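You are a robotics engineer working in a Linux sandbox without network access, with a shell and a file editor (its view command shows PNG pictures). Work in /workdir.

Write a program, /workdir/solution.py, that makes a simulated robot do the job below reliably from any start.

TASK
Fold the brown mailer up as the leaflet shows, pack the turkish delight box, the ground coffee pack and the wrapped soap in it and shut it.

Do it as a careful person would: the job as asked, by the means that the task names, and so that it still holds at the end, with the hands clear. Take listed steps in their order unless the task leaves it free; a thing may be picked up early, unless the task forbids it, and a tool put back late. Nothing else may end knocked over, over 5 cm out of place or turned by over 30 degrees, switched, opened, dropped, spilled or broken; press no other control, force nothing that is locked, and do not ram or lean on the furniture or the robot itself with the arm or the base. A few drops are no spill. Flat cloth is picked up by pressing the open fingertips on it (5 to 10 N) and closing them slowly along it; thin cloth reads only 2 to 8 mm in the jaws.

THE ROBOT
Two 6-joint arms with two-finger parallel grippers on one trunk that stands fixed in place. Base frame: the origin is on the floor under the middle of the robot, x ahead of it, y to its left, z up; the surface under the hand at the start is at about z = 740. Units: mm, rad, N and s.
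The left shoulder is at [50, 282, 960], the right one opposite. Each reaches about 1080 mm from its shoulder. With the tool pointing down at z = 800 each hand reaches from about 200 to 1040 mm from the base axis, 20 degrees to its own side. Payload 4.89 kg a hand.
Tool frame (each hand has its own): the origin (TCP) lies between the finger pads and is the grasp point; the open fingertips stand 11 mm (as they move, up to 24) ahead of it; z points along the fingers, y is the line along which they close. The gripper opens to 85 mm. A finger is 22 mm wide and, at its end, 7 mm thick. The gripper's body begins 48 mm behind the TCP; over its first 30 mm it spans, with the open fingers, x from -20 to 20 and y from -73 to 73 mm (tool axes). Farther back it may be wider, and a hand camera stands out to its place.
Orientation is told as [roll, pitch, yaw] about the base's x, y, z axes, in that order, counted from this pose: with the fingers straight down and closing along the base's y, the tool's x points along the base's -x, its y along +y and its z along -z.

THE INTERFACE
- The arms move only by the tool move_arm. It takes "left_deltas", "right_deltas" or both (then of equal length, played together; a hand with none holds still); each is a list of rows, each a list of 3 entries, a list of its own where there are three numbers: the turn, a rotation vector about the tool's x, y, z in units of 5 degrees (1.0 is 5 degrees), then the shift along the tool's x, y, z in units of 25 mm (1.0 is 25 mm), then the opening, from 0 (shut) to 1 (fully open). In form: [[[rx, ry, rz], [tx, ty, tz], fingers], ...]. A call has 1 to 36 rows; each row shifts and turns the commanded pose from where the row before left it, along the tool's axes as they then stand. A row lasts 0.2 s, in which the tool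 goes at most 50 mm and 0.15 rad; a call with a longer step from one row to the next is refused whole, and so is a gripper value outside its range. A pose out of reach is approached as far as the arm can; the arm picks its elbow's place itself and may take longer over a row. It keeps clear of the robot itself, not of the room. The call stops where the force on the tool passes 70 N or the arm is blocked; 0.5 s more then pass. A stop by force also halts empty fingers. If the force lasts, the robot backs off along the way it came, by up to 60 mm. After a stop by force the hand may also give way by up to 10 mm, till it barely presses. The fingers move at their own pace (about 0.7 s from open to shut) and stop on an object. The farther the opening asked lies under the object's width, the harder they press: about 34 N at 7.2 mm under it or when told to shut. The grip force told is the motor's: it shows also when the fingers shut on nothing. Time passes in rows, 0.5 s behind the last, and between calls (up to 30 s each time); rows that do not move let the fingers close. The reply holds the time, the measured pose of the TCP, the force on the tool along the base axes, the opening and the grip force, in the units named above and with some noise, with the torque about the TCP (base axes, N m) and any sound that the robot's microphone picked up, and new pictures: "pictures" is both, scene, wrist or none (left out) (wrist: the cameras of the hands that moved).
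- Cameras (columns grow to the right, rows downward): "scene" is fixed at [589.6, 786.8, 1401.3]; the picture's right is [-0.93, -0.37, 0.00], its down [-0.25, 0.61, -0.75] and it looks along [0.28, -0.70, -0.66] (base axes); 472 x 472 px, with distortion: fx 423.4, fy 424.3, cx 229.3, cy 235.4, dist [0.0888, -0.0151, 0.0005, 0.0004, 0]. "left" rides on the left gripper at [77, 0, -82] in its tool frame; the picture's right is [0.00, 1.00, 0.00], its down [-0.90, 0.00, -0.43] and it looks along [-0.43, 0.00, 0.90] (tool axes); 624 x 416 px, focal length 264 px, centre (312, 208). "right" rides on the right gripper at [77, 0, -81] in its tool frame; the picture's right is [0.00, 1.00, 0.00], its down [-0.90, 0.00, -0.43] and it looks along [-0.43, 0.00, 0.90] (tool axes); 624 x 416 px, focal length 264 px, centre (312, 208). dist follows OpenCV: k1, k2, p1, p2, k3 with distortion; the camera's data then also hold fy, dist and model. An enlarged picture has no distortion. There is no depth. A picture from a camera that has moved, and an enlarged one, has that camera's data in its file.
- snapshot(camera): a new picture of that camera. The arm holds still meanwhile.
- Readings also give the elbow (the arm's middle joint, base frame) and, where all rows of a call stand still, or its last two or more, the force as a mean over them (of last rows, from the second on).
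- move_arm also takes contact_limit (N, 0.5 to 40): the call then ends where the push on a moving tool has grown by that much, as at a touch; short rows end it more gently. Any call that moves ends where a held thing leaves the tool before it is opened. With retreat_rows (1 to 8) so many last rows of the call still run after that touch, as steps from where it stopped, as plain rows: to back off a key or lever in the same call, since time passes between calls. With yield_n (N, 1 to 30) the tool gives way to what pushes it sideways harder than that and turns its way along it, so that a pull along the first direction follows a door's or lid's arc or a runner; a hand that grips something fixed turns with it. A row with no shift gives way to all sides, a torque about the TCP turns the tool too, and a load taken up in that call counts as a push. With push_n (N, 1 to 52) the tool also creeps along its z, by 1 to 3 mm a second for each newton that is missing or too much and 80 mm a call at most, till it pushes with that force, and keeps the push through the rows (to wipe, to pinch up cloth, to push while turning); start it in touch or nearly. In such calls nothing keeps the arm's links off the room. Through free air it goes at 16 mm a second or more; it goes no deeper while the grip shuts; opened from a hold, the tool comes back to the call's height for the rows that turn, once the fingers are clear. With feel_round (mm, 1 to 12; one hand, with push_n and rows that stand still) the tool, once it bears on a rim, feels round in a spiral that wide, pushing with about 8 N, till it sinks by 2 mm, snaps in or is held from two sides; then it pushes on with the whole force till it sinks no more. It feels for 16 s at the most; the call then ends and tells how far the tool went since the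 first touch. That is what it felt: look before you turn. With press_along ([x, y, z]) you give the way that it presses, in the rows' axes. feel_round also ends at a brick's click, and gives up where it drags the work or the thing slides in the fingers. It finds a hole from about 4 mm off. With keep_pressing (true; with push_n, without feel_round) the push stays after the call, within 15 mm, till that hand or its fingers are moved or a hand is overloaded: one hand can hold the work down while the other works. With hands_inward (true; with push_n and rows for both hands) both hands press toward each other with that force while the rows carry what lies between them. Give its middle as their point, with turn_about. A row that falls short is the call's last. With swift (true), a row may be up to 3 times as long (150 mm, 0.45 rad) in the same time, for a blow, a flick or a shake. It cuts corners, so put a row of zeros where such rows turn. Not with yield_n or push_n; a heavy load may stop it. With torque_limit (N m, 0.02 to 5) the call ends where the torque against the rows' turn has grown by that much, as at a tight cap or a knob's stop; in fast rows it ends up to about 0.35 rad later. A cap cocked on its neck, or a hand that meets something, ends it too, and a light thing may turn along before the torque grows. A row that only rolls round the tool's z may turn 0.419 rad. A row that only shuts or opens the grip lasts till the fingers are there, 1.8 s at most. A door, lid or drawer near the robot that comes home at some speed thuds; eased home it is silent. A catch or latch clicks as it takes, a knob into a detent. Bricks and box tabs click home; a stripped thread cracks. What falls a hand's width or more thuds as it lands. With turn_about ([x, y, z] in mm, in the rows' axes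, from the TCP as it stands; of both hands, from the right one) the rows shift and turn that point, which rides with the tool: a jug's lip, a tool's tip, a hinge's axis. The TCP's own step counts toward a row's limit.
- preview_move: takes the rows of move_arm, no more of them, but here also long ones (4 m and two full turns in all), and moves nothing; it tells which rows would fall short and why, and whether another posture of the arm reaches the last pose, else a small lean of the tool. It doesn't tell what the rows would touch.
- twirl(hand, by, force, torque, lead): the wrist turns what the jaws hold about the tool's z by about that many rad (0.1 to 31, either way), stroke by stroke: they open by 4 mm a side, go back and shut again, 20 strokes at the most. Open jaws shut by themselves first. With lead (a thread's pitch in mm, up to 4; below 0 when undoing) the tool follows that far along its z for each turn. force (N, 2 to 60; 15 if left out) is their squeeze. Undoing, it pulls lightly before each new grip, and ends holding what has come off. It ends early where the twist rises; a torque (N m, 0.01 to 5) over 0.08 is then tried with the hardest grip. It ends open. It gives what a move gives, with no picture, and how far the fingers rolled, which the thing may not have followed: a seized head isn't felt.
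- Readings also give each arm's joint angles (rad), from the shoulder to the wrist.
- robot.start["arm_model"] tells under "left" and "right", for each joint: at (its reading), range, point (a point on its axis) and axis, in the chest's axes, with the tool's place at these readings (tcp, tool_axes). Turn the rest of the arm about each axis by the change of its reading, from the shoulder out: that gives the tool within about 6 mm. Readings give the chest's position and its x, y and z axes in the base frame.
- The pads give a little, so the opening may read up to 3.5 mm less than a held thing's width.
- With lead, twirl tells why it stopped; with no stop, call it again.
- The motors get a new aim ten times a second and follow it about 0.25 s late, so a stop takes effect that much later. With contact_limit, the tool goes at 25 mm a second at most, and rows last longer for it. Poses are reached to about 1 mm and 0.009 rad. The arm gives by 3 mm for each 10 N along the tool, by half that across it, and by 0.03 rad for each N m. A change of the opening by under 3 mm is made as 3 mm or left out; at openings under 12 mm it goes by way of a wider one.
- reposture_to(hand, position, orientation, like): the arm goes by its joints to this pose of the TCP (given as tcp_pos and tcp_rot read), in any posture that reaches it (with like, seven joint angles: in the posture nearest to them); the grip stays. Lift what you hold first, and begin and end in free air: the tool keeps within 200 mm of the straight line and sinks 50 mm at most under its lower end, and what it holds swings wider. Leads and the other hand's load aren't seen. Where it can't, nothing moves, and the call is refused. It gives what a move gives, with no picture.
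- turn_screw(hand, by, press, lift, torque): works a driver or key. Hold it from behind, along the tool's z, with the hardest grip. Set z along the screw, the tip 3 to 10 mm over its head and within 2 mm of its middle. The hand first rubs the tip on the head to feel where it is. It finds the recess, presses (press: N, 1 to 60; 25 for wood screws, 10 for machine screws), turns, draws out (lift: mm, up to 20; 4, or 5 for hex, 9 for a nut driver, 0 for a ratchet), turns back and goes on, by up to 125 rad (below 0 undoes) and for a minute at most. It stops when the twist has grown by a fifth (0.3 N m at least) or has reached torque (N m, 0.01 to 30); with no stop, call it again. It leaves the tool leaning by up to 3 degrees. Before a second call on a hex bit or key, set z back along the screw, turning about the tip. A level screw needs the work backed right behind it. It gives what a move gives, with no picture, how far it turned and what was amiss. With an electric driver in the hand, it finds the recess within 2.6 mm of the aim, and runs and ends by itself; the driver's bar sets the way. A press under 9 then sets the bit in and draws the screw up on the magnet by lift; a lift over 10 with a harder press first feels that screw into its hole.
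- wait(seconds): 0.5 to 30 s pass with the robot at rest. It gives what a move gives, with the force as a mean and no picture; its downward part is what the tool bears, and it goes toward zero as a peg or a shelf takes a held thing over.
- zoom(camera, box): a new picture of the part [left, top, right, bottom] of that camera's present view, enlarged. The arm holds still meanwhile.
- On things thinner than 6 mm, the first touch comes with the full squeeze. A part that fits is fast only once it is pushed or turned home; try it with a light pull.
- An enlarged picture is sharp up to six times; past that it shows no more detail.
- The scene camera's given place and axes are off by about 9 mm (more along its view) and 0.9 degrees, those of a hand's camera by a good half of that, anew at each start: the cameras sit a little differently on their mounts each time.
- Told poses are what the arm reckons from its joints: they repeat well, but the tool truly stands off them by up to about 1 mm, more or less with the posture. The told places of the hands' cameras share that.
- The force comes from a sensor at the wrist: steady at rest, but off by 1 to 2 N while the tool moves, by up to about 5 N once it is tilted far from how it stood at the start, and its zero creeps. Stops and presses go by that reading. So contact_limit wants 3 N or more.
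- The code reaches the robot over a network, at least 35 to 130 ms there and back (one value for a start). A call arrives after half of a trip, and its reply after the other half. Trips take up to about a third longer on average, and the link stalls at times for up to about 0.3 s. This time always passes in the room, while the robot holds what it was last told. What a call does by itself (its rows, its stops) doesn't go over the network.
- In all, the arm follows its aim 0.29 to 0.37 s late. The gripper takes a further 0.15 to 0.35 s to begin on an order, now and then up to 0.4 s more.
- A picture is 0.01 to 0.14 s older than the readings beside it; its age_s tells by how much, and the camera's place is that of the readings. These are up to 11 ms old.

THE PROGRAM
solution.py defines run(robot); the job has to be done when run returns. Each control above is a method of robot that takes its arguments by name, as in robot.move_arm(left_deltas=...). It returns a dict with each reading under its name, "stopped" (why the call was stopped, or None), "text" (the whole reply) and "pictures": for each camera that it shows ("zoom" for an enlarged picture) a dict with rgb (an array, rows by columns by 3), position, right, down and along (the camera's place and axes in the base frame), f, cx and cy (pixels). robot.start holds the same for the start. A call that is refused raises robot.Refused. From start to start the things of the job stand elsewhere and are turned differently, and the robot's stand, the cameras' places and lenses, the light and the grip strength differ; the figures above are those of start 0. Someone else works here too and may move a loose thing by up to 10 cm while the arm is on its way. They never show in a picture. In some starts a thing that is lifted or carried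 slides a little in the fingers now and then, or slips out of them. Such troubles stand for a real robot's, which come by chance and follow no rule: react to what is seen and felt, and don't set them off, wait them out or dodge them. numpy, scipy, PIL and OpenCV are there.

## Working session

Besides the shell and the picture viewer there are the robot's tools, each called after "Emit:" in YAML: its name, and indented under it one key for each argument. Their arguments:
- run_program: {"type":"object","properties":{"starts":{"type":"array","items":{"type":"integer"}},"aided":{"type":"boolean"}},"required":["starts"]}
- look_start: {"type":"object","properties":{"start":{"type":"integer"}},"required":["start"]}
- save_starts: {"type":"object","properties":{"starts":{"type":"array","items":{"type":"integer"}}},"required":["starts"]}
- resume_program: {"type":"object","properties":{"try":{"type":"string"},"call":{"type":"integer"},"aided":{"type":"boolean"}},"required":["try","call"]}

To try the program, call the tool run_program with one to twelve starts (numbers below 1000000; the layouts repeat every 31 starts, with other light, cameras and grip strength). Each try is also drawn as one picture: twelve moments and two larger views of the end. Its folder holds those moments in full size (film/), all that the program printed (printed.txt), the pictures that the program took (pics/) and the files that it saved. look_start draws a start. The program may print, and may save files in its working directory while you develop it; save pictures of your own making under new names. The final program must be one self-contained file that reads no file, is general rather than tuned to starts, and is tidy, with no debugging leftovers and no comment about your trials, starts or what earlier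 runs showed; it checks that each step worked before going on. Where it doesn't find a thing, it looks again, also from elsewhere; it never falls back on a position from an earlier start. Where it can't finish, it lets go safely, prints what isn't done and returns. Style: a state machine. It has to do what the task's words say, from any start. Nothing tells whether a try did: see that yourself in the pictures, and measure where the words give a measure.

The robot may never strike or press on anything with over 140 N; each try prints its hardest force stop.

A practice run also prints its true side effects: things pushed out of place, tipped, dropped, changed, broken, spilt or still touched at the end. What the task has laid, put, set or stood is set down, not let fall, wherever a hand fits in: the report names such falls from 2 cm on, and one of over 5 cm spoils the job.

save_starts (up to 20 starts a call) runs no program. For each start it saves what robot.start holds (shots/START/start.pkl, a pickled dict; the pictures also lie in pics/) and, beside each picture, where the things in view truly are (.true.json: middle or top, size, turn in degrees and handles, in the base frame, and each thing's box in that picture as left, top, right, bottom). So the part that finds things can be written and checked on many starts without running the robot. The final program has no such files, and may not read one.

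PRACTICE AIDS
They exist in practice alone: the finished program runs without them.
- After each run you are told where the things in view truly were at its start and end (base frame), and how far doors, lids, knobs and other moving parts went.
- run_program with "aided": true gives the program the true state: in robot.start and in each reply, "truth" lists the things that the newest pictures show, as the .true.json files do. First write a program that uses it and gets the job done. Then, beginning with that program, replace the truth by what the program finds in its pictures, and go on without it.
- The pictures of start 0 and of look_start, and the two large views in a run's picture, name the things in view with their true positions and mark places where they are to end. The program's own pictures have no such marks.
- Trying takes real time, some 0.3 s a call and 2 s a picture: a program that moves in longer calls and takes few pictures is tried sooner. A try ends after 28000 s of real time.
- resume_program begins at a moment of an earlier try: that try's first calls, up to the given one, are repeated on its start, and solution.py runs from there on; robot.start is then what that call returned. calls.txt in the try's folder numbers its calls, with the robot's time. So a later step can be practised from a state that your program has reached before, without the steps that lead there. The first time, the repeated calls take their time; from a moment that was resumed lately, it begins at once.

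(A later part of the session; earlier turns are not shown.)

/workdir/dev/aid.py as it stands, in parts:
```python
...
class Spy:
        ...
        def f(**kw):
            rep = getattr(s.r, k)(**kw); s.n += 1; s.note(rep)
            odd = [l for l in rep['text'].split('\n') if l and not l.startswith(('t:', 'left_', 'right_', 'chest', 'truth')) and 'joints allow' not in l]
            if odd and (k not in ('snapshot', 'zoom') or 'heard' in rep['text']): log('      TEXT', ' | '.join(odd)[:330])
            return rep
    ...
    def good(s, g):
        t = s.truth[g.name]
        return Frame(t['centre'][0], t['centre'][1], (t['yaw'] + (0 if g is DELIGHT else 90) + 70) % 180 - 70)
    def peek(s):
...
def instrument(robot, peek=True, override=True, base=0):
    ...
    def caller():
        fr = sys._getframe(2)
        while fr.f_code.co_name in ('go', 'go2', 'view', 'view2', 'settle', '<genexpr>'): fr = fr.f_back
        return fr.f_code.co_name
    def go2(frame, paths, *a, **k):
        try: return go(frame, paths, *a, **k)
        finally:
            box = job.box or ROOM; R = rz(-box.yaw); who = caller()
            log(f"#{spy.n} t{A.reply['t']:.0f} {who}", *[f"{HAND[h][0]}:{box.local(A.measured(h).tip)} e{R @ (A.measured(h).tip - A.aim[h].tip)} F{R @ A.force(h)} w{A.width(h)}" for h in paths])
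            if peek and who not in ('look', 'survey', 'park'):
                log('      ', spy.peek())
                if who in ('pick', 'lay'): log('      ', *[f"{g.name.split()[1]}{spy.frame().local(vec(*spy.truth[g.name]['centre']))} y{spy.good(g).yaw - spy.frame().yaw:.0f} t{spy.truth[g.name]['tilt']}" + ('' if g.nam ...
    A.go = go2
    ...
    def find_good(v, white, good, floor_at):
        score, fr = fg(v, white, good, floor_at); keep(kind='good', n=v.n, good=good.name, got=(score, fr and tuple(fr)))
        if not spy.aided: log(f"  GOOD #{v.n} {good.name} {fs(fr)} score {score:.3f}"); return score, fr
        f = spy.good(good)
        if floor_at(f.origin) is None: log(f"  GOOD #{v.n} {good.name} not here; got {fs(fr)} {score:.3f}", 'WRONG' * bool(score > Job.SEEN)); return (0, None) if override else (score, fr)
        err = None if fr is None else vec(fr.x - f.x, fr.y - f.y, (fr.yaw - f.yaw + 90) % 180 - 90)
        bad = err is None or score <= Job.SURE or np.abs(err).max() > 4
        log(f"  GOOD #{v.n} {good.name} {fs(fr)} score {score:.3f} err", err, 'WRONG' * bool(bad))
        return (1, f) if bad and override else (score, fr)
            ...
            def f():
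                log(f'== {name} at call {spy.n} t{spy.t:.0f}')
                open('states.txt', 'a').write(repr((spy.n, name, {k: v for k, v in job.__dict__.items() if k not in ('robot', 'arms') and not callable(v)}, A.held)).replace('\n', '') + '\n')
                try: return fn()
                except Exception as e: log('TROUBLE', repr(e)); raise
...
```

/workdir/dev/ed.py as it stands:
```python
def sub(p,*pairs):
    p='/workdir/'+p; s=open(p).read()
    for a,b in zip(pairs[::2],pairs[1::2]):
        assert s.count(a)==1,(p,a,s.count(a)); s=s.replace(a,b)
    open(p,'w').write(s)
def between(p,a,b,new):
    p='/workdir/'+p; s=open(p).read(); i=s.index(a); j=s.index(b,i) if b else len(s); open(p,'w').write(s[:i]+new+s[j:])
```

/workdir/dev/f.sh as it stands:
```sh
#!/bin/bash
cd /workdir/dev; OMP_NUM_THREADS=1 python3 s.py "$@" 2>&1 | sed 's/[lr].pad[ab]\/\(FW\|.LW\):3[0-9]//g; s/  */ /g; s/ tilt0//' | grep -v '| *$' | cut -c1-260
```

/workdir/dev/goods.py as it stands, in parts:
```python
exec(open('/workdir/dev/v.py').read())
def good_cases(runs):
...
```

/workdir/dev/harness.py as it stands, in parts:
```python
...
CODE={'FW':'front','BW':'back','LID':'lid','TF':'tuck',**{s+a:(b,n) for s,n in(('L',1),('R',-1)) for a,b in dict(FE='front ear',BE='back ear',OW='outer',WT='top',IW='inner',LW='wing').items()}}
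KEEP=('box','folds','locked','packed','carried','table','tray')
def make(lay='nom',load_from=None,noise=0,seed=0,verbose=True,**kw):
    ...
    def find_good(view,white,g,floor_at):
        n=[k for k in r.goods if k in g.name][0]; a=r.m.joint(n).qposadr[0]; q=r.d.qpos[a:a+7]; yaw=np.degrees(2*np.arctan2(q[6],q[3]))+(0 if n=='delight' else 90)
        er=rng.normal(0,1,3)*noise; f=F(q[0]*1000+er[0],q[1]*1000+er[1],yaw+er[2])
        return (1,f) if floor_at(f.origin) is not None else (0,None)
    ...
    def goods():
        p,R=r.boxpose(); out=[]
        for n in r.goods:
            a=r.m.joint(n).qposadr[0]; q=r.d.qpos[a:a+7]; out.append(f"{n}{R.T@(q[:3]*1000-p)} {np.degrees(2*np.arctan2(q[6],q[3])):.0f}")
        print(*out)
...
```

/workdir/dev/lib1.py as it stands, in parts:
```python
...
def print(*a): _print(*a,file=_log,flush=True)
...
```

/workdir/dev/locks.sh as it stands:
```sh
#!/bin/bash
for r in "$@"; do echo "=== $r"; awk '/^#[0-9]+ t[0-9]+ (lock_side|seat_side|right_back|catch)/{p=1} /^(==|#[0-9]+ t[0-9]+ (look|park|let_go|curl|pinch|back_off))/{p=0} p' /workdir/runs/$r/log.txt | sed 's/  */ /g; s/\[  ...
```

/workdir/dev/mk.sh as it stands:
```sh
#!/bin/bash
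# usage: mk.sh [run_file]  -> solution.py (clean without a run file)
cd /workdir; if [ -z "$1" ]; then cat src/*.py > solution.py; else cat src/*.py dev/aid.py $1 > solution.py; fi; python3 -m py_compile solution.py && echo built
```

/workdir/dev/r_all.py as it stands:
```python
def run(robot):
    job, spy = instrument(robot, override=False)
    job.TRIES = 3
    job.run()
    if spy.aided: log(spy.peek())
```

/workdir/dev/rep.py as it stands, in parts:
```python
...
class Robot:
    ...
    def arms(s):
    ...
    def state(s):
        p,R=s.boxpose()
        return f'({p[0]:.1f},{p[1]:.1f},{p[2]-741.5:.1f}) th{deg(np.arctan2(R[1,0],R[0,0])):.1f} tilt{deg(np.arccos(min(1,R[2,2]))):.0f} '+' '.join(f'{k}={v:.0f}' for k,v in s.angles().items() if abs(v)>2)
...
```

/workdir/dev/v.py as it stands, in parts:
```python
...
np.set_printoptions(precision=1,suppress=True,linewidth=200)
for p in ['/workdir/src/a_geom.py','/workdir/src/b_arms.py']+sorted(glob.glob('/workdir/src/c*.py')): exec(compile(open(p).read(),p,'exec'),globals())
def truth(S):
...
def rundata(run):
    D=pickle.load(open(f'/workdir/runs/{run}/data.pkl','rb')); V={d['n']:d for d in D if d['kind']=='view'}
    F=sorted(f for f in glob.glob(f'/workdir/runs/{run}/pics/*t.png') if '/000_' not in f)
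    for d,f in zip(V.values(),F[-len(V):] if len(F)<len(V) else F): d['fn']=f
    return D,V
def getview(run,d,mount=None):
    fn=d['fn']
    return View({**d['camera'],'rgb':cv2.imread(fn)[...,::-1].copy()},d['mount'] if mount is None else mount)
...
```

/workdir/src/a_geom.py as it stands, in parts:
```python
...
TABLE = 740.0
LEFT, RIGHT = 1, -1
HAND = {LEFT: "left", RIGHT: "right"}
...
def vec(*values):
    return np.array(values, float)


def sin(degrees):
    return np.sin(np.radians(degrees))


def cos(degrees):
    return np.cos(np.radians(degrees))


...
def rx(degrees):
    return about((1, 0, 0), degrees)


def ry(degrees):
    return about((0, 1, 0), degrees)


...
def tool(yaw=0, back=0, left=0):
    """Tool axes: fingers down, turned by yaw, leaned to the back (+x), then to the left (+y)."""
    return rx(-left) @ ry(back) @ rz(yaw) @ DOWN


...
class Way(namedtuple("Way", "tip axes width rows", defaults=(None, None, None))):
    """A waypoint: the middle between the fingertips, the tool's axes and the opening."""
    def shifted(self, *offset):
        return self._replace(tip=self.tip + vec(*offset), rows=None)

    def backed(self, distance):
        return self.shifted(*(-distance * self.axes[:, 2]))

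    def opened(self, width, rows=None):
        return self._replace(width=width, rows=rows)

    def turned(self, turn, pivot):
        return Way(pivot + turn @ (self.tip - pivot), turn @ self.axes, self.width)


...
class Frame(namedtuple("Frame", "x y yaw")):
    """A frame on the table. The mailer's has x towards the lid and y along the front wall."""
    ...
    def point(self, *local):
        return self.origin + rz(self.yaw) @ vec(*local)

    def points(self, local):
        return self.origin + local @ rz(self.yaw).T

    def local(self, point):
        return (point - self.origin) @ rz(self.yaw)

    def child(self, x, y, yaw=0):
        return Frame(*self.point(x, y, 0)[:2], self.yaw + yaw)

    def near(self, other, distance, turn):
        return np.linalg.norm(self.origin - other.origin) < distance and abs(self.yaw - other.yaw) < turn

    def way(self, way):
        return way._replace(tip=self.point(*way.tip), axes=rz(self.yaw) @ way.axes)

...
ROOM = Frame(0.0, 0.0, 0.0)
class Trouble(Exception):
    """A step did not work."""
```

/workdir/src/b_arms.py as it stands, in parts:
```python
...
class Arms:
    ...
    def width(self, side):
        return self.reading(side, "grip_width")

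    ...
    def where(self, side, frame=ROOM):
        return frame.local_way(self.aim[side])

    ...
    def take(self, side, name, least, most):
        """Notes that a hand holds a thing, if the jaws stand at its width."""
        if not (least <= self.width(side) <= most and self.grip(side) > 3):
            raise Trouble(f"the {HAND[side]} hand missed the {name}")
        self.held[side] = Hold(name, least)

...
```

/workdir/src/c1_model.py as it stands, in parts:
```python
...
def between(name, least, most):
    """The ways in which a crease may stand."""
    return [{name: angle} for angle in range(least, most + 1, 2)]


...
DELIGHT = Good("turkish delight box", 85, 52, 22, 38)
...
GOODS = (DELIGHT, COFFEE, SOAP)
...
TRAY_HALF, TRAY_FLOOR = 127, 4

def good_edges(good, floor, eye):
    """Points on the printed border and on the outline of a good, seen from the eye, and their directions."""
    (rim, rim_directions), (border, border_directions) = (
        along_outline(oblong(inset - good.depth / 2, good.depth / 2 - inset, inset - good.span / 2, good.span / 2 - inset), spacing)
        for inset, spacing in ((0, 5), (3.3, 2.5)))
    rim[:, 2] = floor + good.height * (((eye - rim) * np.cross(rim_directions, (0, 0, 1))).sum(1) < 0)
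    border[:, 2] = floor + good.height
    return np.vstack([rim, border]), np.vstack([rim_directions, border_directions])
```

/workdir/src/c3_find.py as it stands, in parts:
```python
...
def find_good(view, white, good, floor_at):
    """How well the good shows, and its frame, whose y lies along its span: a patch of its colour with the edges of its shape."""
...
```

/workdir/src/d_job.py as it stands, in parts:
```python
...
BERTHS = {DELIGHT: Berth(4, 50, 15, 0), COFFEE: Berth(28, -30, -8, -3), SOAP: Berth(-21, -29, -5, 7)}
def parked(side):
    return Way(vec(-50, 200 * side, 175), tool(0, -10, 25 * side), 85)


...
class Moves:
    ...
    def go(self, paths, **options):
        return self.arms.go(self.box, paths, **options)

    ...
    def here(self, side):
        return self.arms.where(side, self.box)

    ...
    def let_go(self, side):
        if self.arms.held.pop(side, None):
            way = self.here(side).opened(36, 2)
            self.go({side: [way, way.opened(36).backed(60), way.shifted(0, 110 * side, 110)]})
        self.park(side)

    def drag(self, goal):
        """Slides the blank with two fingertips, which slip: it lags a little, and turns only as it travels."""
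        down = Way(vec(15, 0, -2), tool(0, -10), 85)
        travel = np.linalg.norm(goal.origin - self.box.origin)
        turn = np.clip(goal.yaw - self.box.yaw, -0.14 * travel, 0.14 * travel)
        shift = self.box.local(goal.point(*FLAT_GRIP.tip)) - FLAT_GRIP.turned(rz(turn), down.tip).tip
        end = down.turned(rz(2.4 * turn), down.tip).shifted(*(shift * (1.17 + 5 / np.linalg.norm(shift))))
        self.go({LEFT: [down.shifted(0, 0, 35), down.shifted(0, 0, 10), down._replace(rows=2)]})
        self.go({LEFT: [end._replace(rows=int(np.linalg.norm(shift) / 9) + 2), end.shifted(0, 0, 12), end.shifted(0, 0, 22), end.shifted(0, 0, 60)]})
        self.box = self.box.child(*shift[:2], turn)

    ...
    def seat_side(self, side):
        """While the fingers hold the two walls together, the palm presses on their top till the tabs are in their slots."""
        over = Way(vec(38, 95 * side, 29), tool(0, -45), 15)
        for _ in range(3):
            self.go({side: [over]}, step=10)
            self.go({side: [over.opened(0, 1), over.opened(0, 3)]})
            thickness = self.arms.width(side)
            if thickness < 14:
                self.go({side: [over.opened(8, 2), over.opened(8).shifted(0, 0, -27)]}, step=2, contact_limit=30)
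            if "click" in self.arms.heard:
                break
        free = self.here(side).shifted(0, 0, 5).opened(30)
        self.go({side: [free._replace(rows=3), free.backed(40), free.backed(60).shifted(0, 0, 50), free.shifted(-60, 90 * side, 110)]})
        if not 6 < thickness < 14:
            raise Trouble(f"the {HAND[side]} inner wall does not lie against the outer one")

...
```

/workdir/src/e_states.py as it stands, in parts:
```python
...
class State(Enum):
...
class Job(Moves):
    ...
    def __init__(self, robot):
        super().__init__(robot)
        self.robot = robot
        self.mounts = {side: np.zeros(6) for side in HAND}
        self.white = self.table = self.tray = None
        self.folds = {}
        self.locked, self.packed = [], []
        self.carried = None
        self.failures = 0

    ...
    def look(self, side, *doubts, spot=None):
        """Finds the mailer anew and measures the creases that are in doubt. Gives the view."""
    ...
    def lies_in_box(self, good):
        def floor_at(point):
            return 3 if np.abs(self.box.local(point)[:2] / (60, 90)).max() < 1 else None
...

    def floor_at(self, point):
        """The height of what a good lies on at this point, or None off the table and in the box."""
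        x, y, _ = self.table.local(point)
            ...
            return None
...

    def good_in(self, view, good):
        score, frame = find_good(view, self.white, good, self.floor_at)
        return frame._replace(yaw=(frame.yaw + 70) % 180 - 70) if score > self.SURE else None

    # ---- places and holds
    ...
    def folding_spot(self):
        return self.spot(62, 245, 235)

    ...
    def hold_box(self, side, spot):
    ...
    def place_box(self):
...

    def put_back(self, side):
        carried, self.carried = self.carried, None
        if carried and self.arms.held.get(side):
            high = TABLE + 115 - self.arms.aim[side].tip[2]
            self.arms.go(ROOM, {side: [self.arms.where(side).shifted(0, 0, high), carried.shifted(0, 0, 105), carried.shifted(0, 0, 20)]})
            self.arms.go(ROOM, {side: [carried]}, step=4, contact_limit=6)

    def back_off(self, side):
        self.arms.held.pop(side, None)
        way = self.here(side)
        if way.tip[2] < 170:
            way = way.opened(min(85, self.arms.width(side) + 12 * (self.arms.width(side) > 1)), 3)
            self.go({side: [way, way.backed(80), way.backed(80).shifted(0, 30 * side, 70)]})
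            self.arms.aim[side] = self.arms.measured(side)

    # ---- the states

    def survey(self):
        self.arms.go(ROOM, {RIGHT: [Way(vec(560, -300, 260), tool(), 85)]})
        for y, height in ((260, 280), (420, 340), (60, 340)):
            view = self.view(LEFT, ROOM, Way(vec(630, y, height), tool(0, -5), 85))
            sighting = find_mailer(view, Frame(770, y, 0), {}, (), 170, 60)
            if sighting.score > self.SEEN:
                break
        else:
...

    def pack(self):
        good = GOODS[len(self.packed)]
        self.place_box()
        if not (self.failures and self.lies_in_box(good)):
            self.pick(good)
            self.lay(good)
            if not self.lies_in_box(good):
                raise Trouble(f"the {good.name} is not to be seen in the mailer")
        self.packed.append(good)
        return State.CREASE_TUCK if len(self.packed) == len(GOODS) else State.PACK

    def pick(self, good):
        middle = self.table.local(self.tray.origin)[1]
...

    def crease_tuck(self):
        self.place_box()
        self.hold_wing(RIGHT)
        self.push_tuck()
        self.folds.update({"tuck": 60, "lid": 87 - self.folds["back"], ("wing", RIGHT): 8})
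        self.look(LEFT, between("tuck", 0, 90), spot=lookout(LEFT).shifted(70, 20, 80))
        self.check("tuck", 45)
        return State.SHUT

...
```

```bash
cd /workdir; cat > /tmp/p.py <<'E'
exec(open('/workdir/dev/ed.py').read())
sub('src/c1_model.py','''def good_edges(good, floor, eye):''','''def easiest(frame):
    """Of the two frames that a good has, the one to which the right wrist turns with ease."""
    return frame._replace(yaw=(frame.yaw + 50) % 180 - 50)


def grips(good, frame):
    """The ways in which the jaws can span a good, each told as a good and its frame."""
    crosswise = good._replace(depth=good.span, span=good.depth), easiest(frame.child(0, 0, 90))
    return [(good, frame)] + [crosswise] * (good.depth < 75)


def crowding(good, frame, lying):
    """The other goods that lie where the fingers go down beside this one."""
    fingers = frame.points(np.array([(x, side * (good.span / 2 + y), 0) for x in (-18, 0, 18) for y in (2, 12, 22) for side in HAND]))
    return [other for other, place in lying.items() if other.name != good.name
            and (np.abs(place.local(fingers)[:, :2]) < (other.depth / 2, other.span / 2)).all(1).any()]


def good_edges(good, floor, eye):''')
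sub('src/e_states.py','''        return frame._replace(yaw=(frame.yaw + 70) % 180 - 70) if score > self.SURE else None
''','''        return easiest(frame) if score > self.SURE else None

    def find_goods(self):
        """Where the goods lie that are not packed yet. The next of them has to show."""
        wanted, middle = GOODS[len(self.packed):], self.table.local(self.tray.origin)[1]
        for x, y, height in ((150, middle, 250), (150, middle - 120, 290), (150, middle + 120, 290), (70, middle, 340)):
            view = self.view(RIGHT, self.table, Way(vec(x, y, height), tool(0, -8), 85))
            lying = {good: self.good_in(view, good) for good in wanted}
            if lying[wanted[0]]:
                return {good: frame for good, frame in lying.items() if frame}
        raise Trouble(f"the {wanted[0].name} is not to be seen")
''')
between('src/e_states.py','''    def put_back(self, side):''','''    def back_off(''','''    def put_back(self, side):
        home, self.home = self.home, None
        if home and side in self.arms.held:
            self.set_down(home, 115)

''')
sub('src/e_states.py','self.carried = None\n        self.failures','self.home = None\n        self.failures')
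between('src/e_states.py','''    def pack(self):''','''    def crease_tuck(''','''    def pack(self):
        good = GOODS[len(self.packed)]
        self.place_box()
        if not (self.failures and self.lies_in_box(good)):
            self.pick(good, self.make_room(good))
            self.lay(good)
            if not self.lies_in_box(good):
                raise Trouble(f"the {good.name} is not to be seen in the mailer")
        self.packed.append(good)
        return State.CREASE_TUCK if len(self.packed) == len(GOODS) else State.PACK

''')
sub('src/e_states.py','''    # ---- the states
''','''    # ---- handling the goods

    def make_room(self, good):
        """Gives the good's frame. If the hand has no room beside it, it or its neighbour is first set on a free part of the tray."""
        for _ in range(3):
            lying = self.find_goods()
            neighbours = crowding(good, lying[good], lying)
            if self.box.local(lying[good].origin)[1] > -185:
                self.hold_box(RIGHT, self.folding_spot())
                self.let_go(RIGHT)
            elif not neighbours:
                return lying[good]
            free = [grip for each in (good, *neighbours) for grip in grips(each, lying[each]) if not crowding(*grip, lying)]
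            if not free:
                break
            moved, frame = free[0]
            others = [place.origin for other, place in lying.items() if other.name != moved.name]
            spot = max((self.tray.point(x, y, TRAY_FLOOR + 8) for x in (-55, 0, 55) for y in (-55, 0, 55)),
                       key=lambda point: min((np.linalg.norm(point - other) for other in others), default=0))
            self.pick(moved, frame)
            self.set_down(self.home._replace(tip=ROOM.local(spot)), 50)
            self.place_box()
        raise Trouble(f"the fingers have no room beside the {good.name}")

    def pick(self, good, lying):
        def found_again(within, way=None):
            frame = self.good_in(self.view(RIGHT, lying, way), good)
            if frame:
                frame = frame._replace(yaw=lying.yaw + (frame.yaw - lying.yaw + 90) % 180 - 90)
            if not (frame and frame.near(lying, within, 15)):
                raise Trouble(f"the {good.name} is no longer where it was")
            return frame
        floor = self.floor_at(lying.origin) or 0
        ready = Way(vec(0, 0, floor + 7), tool(0, -15), min(85, good.span + 22))
        lying = found_again(15, ready.opened(85).shifted(0, 0, 60))
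        self.arms.go(lying, {RIGHT: [ready.shifted(0, 0, 27)]})
        self.arms.go(lying, {RIGHT: [ready]}, step=5, contact_limit=6)
        grip = self.arms.where(RIGHT, lying).opened(good.span - 4)
        if grip.tip[2] > floor + 15:
            raise Trouble(f"the fingers met something on their way to the {good.name}")
        found_again(12)
        self.arms.go(lying, {RIGHT: [grip._replace(rows=2), grip._replace(rows=2)]})
        self.arms.take(RIGHT, good.name, good.span - 2.8, good.span + 3)
        self.home = self.arms.where(RIGHT)
        self.arms.go(lying, {RIGHT: [grip.shifted(0, 0, 38)]})

    def set_down(self, place, height):
        """Carries the held good at this height to a place beside the mailer, and lowers it till it rests there."""
        over = [way.shifted(0, 0, height - way.tip[2]) for way in (self.arms.where(RIGHT), place)]
        self.arms.go(ROOM, {RIGHT: over + [place.shifted(0, 0, 35)]})
        self.arms.go(ROOM, {RIGHT: [place.shifted(0, 0, -3)]}, step=5, contact_limit=6)
        self.release()

    def lay(self, good):
        """Sets a good on the box's floor. It goes in tilted, so that the hand clears the walls."""
        berth = BERTHS[good]
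        grip = Way(vec(0, 0, 7), tool(0, -15), good.span - 4)
        corner = (abs(sin(berth.roll)) * good.span + abs(sin(berth.pitch)) * good.depth) / 2
        laid = grip.turned(rx(berth.roll) @ ry(berth.pitch), vec(0, 0, 0)).shifted(berth.x, berth.y, 3 + corner)
        self.go({RIGHT: [grip.shifted(-15, -245, 43)]})
        self.look(LEFT, spot=parked(LEFT))
        self.go({RIGHT: [grip.shifted(-15, -205, 95), laid.shifted(-12, -12 * np.sign(berth.y), 80)]})
        self.go({RIGHT: [laid.shifted(0, -3 * np.sign(berth.y), 30), laid.shifted(0, 0, 12), laid.shifted(0, 0, -2)]}, step=5, contact_limit=6)
        if self.here(RIGHT).tip[2] > laid.tip[2] + 34:
            raise Trouble(f"the {good.name} met something on its way into the mailer")
        self.release()

    def release(self):
        self.home = None
        del self.arms.held[RIGHT]
        free = self.here(RIGHT).opened(self.arms.width(RIGHT) + 7)
        self.go({RIGHT: [free._replace(rows=4), free._replace(rows=2), free.backed(30), free.backed(110)]})

    # ---- the states
''')
sub('dev/harness.py',"'carried'","'home'")
sub('dev/aid.py',"if who in ('pick', 'lay')","if who in ('pick', 'lay', 'release', 'set_down')", "'settle', '<genexpr>')","'settle', '<genexpr>', 'found_again')",
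"f = spy.good(good)\n","f = spy.good(good); f = f._replace(yaw=f.yaw + 90 * (good not in GOODS))\n","(0 if g is DELIGHT else 90)","(0 if g.name == DELIGHT.name else 90)")
sub('dev/harness.py',"+(0 if n=='delight' else 90)","+(0 if n=='delight' else 90)+90*(g not in G['GOODS'])")
E
python3 /tmp/p.py; sed -i "s/'carried'/'home'/" /tmp/st_*.txt; dev/f.sh far sideL pack=p1,pack=p2,pack=p3; cat > /tmp/t.py <<'E'
import sys; sys.path.insert(0,'/workdir/dev')
from harness import *
def trial(changes):
    G,r,j=make('far','sideL',mu_c=0.3)
    for n,(x,y,z,yaw) in changes.items():
        a=r.m.joint(n).qposadr[0]; r.d.qpos[a:a+7]=[x/1000,y/1000,z/1000,np.cos(np.radians(yaw/2)),0,0,np.sin(np.radians(yaw/2))]
    try:
        for _ in range(3): j.pack()
    except G['Trouble'] as e: print('TROUBLE',e)
    print(r.d.time, r.state()); j.goods()
trial({'delight':(873,7,755,-84)})
trial({'coffee':(868,-30,754,-90),'soap':(925,-40,754,-90)})
E
cd dev; OMP_NUM_THREADS=1 python3 /tmp/t.py | cut -c1-200
```

```text
231.3 pick:224 | r.pada/delight:19 r.padb/delight:19
231.8 pick:227 | r.pada/delight:19 r.padb/delight:19
234.5 lay:242 | r.pada/delight:19 r.padb/delight:19
235.2 look:66 | r.pada/delight:19 r.padb/delight:19
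237.1 lay:244 | r.pada/delight:19 r.padb/delight:19
241.0 lay:245 | r.pada/delight:19 r.padb/delight:19
243.1 release:254 | r.pada/delight:6 r.padb/delight:6 r.padb/base:2 r.folla/LIW:1
== pack=p1 244s (740.7,227.3,-0.0) th-0.2 FW=91 BW=90 LID=3 LFE=90 LBE=90 LOW=90 LWT=91 LIW=89 LLW=6 RFE=90 RBE=90 ROW=90 RWT=89 RIW=90 RLW=10 State.PACK
251.8 pick:224 | r.pada/coffee:18 r.padb/coffee:18
252.3 pick:227 | r.pada/coffee:18 r.padb/coffee:19
253.6 lay:242 | r.pada/coffee:18 r.padb/coffee:18
254.3 look:66 | r.pada/coffee:18 r.padb/coffee:18
256.0 lay:244 | r.pada/coffee:18 r.padb/coffee:19
259.9 lay:245 | right REACH:0.99 r.pada/coffee:18 r.padb/coffee:18
262.0 release:254 | r.pada/coffee:6 r.padb/coffee:6 r.follb/RIW:1
== pack=p2 263s (740.4,225.9,-0.0) th-0.1 FW=92 BW=90 LID=3 LFE=90 LBE=90 LOW=90 LWT=90 LIW=89 LLW=6 RFE=90 RBE=90 ROW=90 RWT=89 RIW=91 RLW=10 State.PACK
270.5 pick:224 | r.pada/soap:19 r.padb/soap:19
271.0 pick:227 | r.pada/soap:19 r.padb/soap:19
272.3 lay:242 | r.pada/soap:19 r.padb/soap:19
273.0 look:66 | r.pada/soap:19 r.padb/soap:19
274.7 lay:244 | r.pada/soap:19 r.padb/soap:19
278.6 lay:245 | r.pada/soap:19 r.padb/soap:19
280.7 release:254 | r.pada/soap:6 r.padb/soap:6
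== pack=p3 282s (740.4,225.9,-0.0) th-0.1 FW=92 BW=90 LID=3 LFE=90 LBE=90 LOW=90 LWT=90 LIW=90 LLW=6 RFE=90 RBE=90 ROW=90 RWT=88 RIW=91 RLW=10 State.CREASE_TUCK
delight[ 3.4 51.7 12.5] -179 coffee[ 27.4 -28.9 11.5] -90 soap[-20.6 -27.9 11.5] -90
217.5 slide:111  | r.pada/FW:35 r.padb/FW:34
229.9 pick:224  | r.pada/soap:19 r.padb/soap:19
230.4 pick:227  | r.pada/soap:19 r.padb/soap:19
231.7 set_down:232  | r.pada/soap:19 r.padb/soap:19
233.6 set_down:233  | r.pada/soap:19 r.padb/soap:19
235.7 release:254  | r.pada/soap:6 r.padb/soap:6
244.5 pick:224  | r.pada/delight:19 r.padb/delight:19
245.0 pick:227  | r.pada/delight:19 r.padb/delight:19
247.7 lay:242  | r.pada/delight:19 r.padb/delight:19
248.4 look:66  | r.pada/delight:19 r.padb/delight:19
250.3 lay:244  | r.pada/delight:19 r.padb/delight:19
254.2 lay:245  | r.pada/delight:19 r.padb/delight:19
256.3 release:254  | r.pada/delight:6 r.padb/delight:6 r.padb/base:2 r.folla/LIW:1
265.0 pick:224  | r.pada/coffee:18 r.padb/coffee:18
265.5 pick:227  | r.pada/coffee:19 r.padb/coffee:18
266.8 lay:242  | r.pada/coffee:18 r.padb/coffee:18
267.5 look:66  | r.pada/coffee:18 r.padb/coffee:18
269.2 lay:244  | r.pada/coffee:18 r.padb/coffee:19
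273.1 lay:245  | right REACH:0.99 r.pada/coffee:18 r.padb/coffee:18
275.2 release:254  | r.pada/coffee:6 r.padb/coffee:6 r.follb/RIW:1 r.carriera/delight:1
283.7 pick:224  | r.pada/soap:19 r.padb/soap:19
284.2 pick:227  | r.pada/soap:19 r.padb/soap:19
285.1 lay:242  | r.pada/soap:19 r.padb/soap:19
285.8 look:66  | r.pada/soap:19 r.padb/soap:19
287.5 lay:244  | r.pada/soap:19 r.padb/soap:19
291.4 lay:245  | r.pada/soap:19 r.padb/soap:19
293.5 release:254  | r.pada/soap:6 r.padb/soap:6
294.5999999999455 (740.5,225.8,-0.0) th-0.1 tilt0 FW=92 BW=90 LID=3 LFE=90 LBE=90 LOW=90 LWT=89 LIW=90 LLW=6 RFE=90 RBE=90 ROW=90 RWT=88 RIW=91 RLW=10
delight[ 3.4 51.6 12.5] -179 coffee[ 27.4 -29.   11.5] -90 soap[-20.6 -28.2  11.5] -90
217.5 slide:111  | r.pada/FW:35 r.padb/FW:34
229.9 pick:224  | r.pada/coffee:18 r.padb/coffee:18
230.4 pick:227  | r.pada/coffee:18 r.padb/coffee:19
231.7 set_down:232  | r.pada/coffee:18 r.padb/coffee:18
233.6 set_down:233  | r.pada/coffee:18 r.padb/coffee:18
235.7 release:254  | r.pada/coffee:6 r.padb/coffee:6
244.7 pick:224  | r.pada/delight:19 r.padb/delight:19
245.2 pick:227  | r.pada/delight:19 r.padb/delight:19
247.9 lay:242  | r.pada/delight:19 r.padb/delight:19
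248.6 look:66  | r.pada/delight:19 r.padb/delight:19
250.5 lay:244  | r.pada/delight:19 r.padb/delight:19
254.4 lay:245  | r.pada/delight:19 r.padb/delight:19
256.5 release:254  | r.pada/delight:6 r.padb/delight:6 r.padb/base:2 r.folla/LIW:1
265.2 pick:224  | r.pada/coffee:18 r.padb/coffee:18
265.7 pick:227  | r.pada/coffee:18 r.padb/coffee:19
266.8 lay:242  | r.pada/coffee:18 r.padb/coffee:18
267.5 look:66  | r.pada/coffee:18 r.padb/coffee:18
269.2 lay:244  | r.pada/coffee:18 r.padb/coffee:19
273.1 lay:245  | right REACH:0.99 r.pada/coffee:18 r.padb/coffee:18
275.2 release:254  | r.pada/coffee:6 r.padb/coffee:6 r.follb/RIW:1 r.carriera/delight:1
283.7 pick:224  | r.pada/soap:19 r.padb/soap:19
284.2 pick:227  | r.pada/soap:19 r.padb/soap:19
285.5 lay:242  | r.pada/soap:19 r.padb/soap:19
286.2 look:66  | r.pada/soap:19 r.padb/soap:19
287.9 lay:244  | r.pada/soap:19 r.padb/soap:19
291.8 lay:245  | r.pada/soap:19 r.padb/soap:19
293.9 release:254  | r.pada/soap:6 r.padb/soap:6
294.99999999993605 (740.5,225.7,-0.0) th-0.1 tilt0 FW=92 BW=90 LID=3 LFE=90 LBE=90 LOW=90 LWT=89 LIW=90 LLW=6 RFE=90 RBE=90 ROW=90 RWT=88 RIW=91 RLW=10
delight[ 3.4 51.6 12.5] -179 coffee[ 27.4 -29.   11.5] -90 soap[-20.6 -28.2  11.5] -90
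```

```bash
cd /workdir; sed -i 's/vec(0, 0, floor + 7)/vec(0, 0, floor + 8)/; s/grip = Way(vec(0, 0, 7), tool/grip = Way(vec(0, 0, 8), tool/' src/e_states.py; cat > /tmp/e.py <<'E'
exec(open('/workdir/dev/v.py').read())
for r in sorted(glob.glob('/workdir/runs/02[34]_*')):
    run=r.split('/')[-1]
    D,V=rundata(run); out=[]
    for d in V.values():
        if d['who']=='lay':
            g=GOODS[d['packed']]; t=d['truth'][g.name]; f=Frame(*d['box'])
            v=getview(run,d); v.eye[2]-=t['centre'][2]-TABLE-g.height/2-4; sc,got=find_good(v,d['white'],g,lambda p:4)
            out.append(f"{sc:.2f} {got and (got.origin-t['centre'])[:2]} {got and round((got.yaw-f.yaw+90)%180-90)}")
    if out: print(run,' | '.join(out).replace('  ',' '))
E
python3 /tmp/e.py
```

```text
023_start1 0.13 [ 3.4 -0.2] 0 | 0.13 [ 3.9 -0.5] 1 | 0.18 [ 4.8 -0.1] 1
023_start10 0.13 [ 0.7 -1.2] 0 | 0.19 [ 0.5 -1. ] 1 | 0.26 [ 0.2 -0.7] 1
023_start15 0.11 [-1.3 2.3] 0 | 0.15 [-2.4 1.2] 1 | 0.16 [-2.2 0.8] 0
023_start2 0.10 [0.6 0.7] 1 | 0.18 [ 0.3 -0.6] 1 | 0.19 [ 0.2 -0.3] 0
023_start4 0.11 [ 0.7 -2.7] 0 | 0.09 [-4.7 0. ] -2 | 0.15 [0.6 0.6] 1
023_start5 0.12 [0. 2.1] -1 | 0.10 [-0.2 -0.3] 1 | 0.15 [-0.1 0.7] 0
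023_start6 0.11 [-1.6 2. ] -1 | 0.10 [-3.  1.2] 0 | 0.14 [-3.3 1.4] 1
023_start8 0.11 [0.6 0.9] 0 | 0.15 [-0.1 -0.2] 1 | 0.19 [-0.3 -0.1] 0
023_start9 0.11 [-0.1 3.2] 1 | 0.20 [-0.4 2.9] 0 | 0.24 [-0.3 2.7] 1
024_start11 0.10 [-0.4 2.3] 0 | 0.15 [-1.4 -0.1] 0 | 0.18 [-2.  0.7] 1
024_start13 0.12 [-4.9 1.5] 0 | 0.10 [-0.4 1. ] 0 | 0.16 [-0.2 0.5] 0
024_start14 0.09 [-0.3 3.3] 0 | 0.16 [-5.6 2.6] 0 | 0.19 [-1.5 0.8] 0
024_start15 0.11 [-0.8 2.8] 1 | 0.19 [-1.  0.2] 1 | 0.23 [-0.8 0.6] 1
024_start7 0.11 [2.2 0.7] 1 | 0.13 [0.6 1.1] 1 | 0.17 [1. 0.4] 1
024_start8 0.11 [-0.1 -0.9] 0 | 0.12 [-0.3 -1.1] 0 | 0.21 [-0.2 -1. ] 1
```

```bash
cd /workdir; cat > /tmp/p.py <<'E'
exec(open('/workdir/dev/ed.py').read())
between('src/e_states.py','''    def pick(self, good, lying):''','''        self.arms.go(lying, {RIGHT: [grip._replace(rows=2)''','''    def pick(self, good, expected):
        floor = self.floor_at(expected.origin) or 0
        ready = Way(vec(0, 0, floor + 8), tool(0, -15), min(85, good.span + 22))
        lying = self.good_in(self.view(RIGHT, expected, ready.opened(85).shifted(0, 0, 60)), good)
        if not lying or lying.distance(expected) > 15:
            raise Trouble(f"the {good.name} is no longer where it was")
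        self.arms.go(lying, {RIGHT: [ready.shifted(0, 0, 26)]})
        self.arms.go(lying, {RIGHT: [ready]}, step=5, contact_limit=6)
        grip = self.arms.where(RIGHT, lying).opened(good.span - 4)
        if grip.tip[2] > floor + 15:
            raise Trouble(f"the fingers met something on their way to the {good.name}")
        if (self.good_in(self.view(RIGHT), good) or lying).distance(lying) > 15:
            raise Trouble(f"the {good.name} does not lie between the fingers")
''')
sub('src/e_states.py','''            others = [place.origin for other, place in lying.items() if other.name != moved.name]
            spot = max((self.tray.point(x, y, TRAY_FLOOR + 8) for x in (-55, 0, 55) for y in (-55, 0, 55)),
                       key=lambda point: min((np.linalg.norm(point - other) for other in others), default=0))
''','''            others = [place for other, place in lying.items() if other.name != moved.name]
            spots = (self.tray.child(x, y) for x in (-55, 0, 55) for y in (-55, 0, 55))
            spot = max(spots, key=lambda place: min(map(place.distance, others), default=0))
''','''tip=ROOM.local(spot))''','''tip=vec(spot.x, spot.y, TRAY_FLOOR + 8))''')
sub('src/a_geom.py','''    def near(self, other, distance, turn):
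        return np.linalg.norm(self.origin - other.origin) < distance and''','''    def distance(self, other):
        return np.linalg.norm(self.origin - other.origin)

    def near(self, other, distance, turn):
        return self.distance(other) < distance and''')
sub('src/d_job.py','travel = np.linalg.norm(goal.origin - self.box.origin)','travel = self.box.distance(goal)')
E
python3 /tmp/p.py; cd dev;  OMP_NUM_THREADS=1 python3 /tmp/t.py | cut -c1-200 | grep -v -E "pad[ab]/(soap|coffee|delight):[0-9]+$"; cd ..;  grep -h -E "SEE .*([FB]E|TF)=" runs/024_*/log.txt | sed 's/.*score//; s/err.*\]//' | cut -c1-100 | paste - - - ; dev/locks.sh 024_start7 024_start11 024_start13 | grep -E "seat|===" | cut -c1-130
```

```text
217.5 slide:111  | r.pada/FW:35 r.padb/FW:34
256.3 release:250  | r.pada/delight:6 r.padb/delight:6 r.folla/LIW:1
275.2 release:250  | r.pada/coffee:6 r.padb/coffee:6 r.follb/RIW:2
294.5999999999455 (740.8,226.1,-0.0) th-0.0 tilt0 FW=92 BW=90 LID=3 LFE=90 LBE=90 LOW=90 LWT=89 LIW=90 LLW=6 RFE=90 RBE=90 ROW=90 RWT=88 RIW=91 RLW=10
delight[ 3.3 50.6 12.5] -179 coffee[ 27.6 -28.8  11.5] -89 soap[-20.5 -28.2  11.5] -90
217.5 slide:111  | r.pada/FW:35 r.padb/FW:34
256.5 release:250  | r.pada/delight:6 r.padb/delight:6 r.folla/LIW:1
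275.2 release:250  | r.pada/coffee:6 r.padb/coffee:6 r.follb/RIW:2
294.99999999993605 (740.8,226.1,-0.0) th-0.0 tilt0 FW=92 BW=90 LID=3 LFE=90 LBE=90 LOW=90 LWT=89 LIW=90 LLW=6 RFE=90 RBE=90 ROW=90 RWT=88 RIW=91 RLW=10
delight[ 3.3 50.6 12.5] -179 coffee[ 27.6 -28.8  11.5] -89 soap[-20.5 -28.2  11.5] -90
 0.148 1.3s  BW=81/81 LFE=84/84 LBE=81/82 	 0.145 1.2s  BW=81/82 RFE=86/86 RBE=80/156 WRONG	 0.146 0.5s  TF=58/59 
 0.164 0.9s  LID=91/91 TF=93/89 	 0.145 1.2s  BW=81/82 LFE=83/84 LBE=81/83 	 0.155 1.1s  BW=79/80 RFE=85/86 RBE=79/156 WRONG
 0.126 0.7s  TF=58/58 	 0.152 1.2s  LID=89/91 TF=93/89 	 0.143 1.3s  BW=82/82 LFE=85/85 LBE=81/82 
 0.145 1.3s  BW=83/83 RFE=86/87 RBE=81/158 WRONG	 0.146 0.4s  TF=58/58 	 0.166 1.1s  LID=93/89 TF=116/90 WRONG
 0.144 1.3s  BW=82/82 LFE=84/86 LBE=83/83 	 0.151 1.3s  BW=79/80 RFE=86/86 RBE=79/154 WRONG	 0.132 0.5s  TF=56/58 
 0.156 0.7s  LID=90/91 TF=91/89 	 0.117 1.3s  BW=81/82 LFE=84/85 LBE=83/84 	 0.138 1.0s  BW=82/82 RFE=85/85 RBE=82/158 WRONG
 0.153 1.3s  BW=81/81 LFE=82/83 LBE=84/84 	 0.138 0.9s  BW=81/82 RFE=86/86 RBE=82/158 WRONG	 0.172 0.4s  TF=60/58 
 0.170 0.7s  LID=92/91 TF=91/89 	 0.136 1.2s  BW=81/82 LFE=84/85 LBE=81/82 	 0.142 1.1s  BW=81/80 RFE=85/86 RBE=80/156 WRONG
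 0.116 0.4s  TF=60/58 	 0.142 0.9s  LID=91/91 TF=90/89 	
=== 024_start7
#185 seat r:[37.1 -93.4 29.2] F[-2.6 4.5 -0.5] w18.4 | BW=87 RIW=90 ROW=89 RWT=79
#187 seat r:[37.5 -95.4 30.2] F[-1.3 -1. 2.5] w9.7 | BW=87 RIW=109 ROW=90 RWT=71 | TEXT heard: click, click | row 16 : CONTACT
#189 seat r:[37.1 -95.3 21.5] F[-2. 0. 1.4] w9.7 | BW=88 RIW=88 ROW=90 RWT=92
#191 seat r:[-23.5 -184.1 135.1] F[-1.5 0.3 -0.5] w30.0 | BW=88 RIW=88 ROW=90 RWT=91
#225 seat l:[35.5 93.5 30.2] F[-2.8 -2.8 4.4] w16.7 | BW=90 FW=89 LIW=94 LOW=89 LWT=76 RIW=88 ROW=90 RWT=91
#226 seat l:[35.5 93.5 30.2] F[-2.8 -2.8 4.4] w16.7 | BW=90 FW=89 LIW=94 LOW=89 LWT=76 RIW=88 ROW=90 RWT=91
#228 seat l:[36.4 94.9 30.7] F[-0.8 2.6 3.5] w9.7 | BW=90 FW=89 LIW=110 LOW=90 LWT=70 RIW=88 ROW=90 RWT=91 | TEXT heard: click, cl
#230 seat l:[37.1 95.6 22.4] F[1.3 -0.1 3. ] w9.7 | BW=90 FW=89 LIW=92 LOW=90 LWT=88 RIW=88 ROW=90 RWT=91
#232 seat l:[-22.5 184.9 136.8] F[0.8 -0.6 0.9] w30.0 | BW=90 FW=89 LOW=90 LWT=87 RIW=88 ROW=90 RWT=91
=== 024_start11
#189 seat r:[37.8 -94.9 28.9] F[0.2 1.3 0.8] w15.6 | BW=88 RIW=96 ROW=90 RWT=83
#191 seat r:[37.6 -94.6 29.1] F[-0. 2.7 1.4] w9.7 | BW=88 RIW=97 ROW=90 RWT=83 | TEXT row 15 : CONTACT
#193 seat r:[38. -94.5 24.4] F[0.7 1.4 2.2] w9.7 | BW=88 RIW=96 ROW=90 RWT=84
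#195 seat r:[-20.1 -185. 140.1] F[0.7 1.2 0.7] w29.6 | BW=88 ROW=90 RWT=84
#230 seat l:[37.9 94.9 28.7] F[0.4 0.1 1. ] w15.6 | BW=89 LIW=106 LOW=90 LWT=70 RIW=95 ROW=90 RWT=84
#232 seat l:[37.7 94.7 29.1] F[0.1 -0.6 1.9] w9.1 | BW=89 LIW=110 LOW=90 LWT=70 RIW=95 ROW=90 RWT=84 | TEXT heard: click, click | 
#234 seat l:[37.8 94.5 23.3] F[0.4 -0.4 3.1] w9.7 | BW=89 LIW=100 LOW=90 LWT=81 RIW=95 ROW=90 RWT=84
#236 seat l:[-20.5 184.9 138.1] F[0.5 0.5 0.5] w29.6 | BW=89 LOW=90 LWT=81 RIW=95 ROW=90 RWT=84
=== 024_start13
#187 seat r:[38.4 -95.1 29. ] F[-3.4 2.8 0.3] w15.5 | BW=86 RIW=103 ROW=90 RWT=71
#189 seat r:[38.7 -95.6 29.4] F[-2.6 2.2 1.3] w9.2 | BW=86 RIW=111 ROW=90 RWT=69 | TEXT heard: click, click | row 14 : CONTACT
#191 seat r:[38.8 -95.7 23.9] F[-2. 1.3 2. ] w9.6 | BW=87 RIW=100 ROW=90 RWT=80
#193 seat r:[-19.6 -185.9 139.2] F[-2. 1.6 0.5] w30.0 | BW=88 ROW=90 RWT=80
#228 seat l:[37.5 94.3 28.9] F[-3.3 -0.1 -1. ] w15.9 | BW=89 LIW=109 LOW=90 LWT=69 RIW=99 ROW=90 RWT=80
#230 seat l:[37.4 94.4 29.1] F[-3.2 -0.9 -0.7] w9.2 | BW=89 LIW=110 LOW=90 LWT=70 RIW=99 ROW=90 RWT=80 | TEXT heard: click, click 
#232 seat l:[38.1 94.4 24.2] F[-3. -0.9 1. ] w9.6 | BW=89 LIW=100 LOW=90 LWT=81 RIW=99 ROW=90 RWT=80
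#234 seat l:[-20.7 185.4 138.9] F[-3.2 0.3 -0.4] w30.3 | BW=89 LOW=90 LWT=81 RIW=99 ROW=90 RWT=80
```

```bash
cd /workdir; sed -i 's/shifted(0, 0, -27)\]}, step=2, contact_limit=30)/shifted(0, 0, -29)]}, step=2, contact_limit=39)/' src/d_job.py; grep -n "contact_limit=39" src/d_job.py; dev/mk.sh dev/r_all.py
```

```text
219:                self.go({side: [over.opened(8, 2), over.opened(8).shifted(0, 0, -29)]}, step=2, contact_limit=39)
built
```

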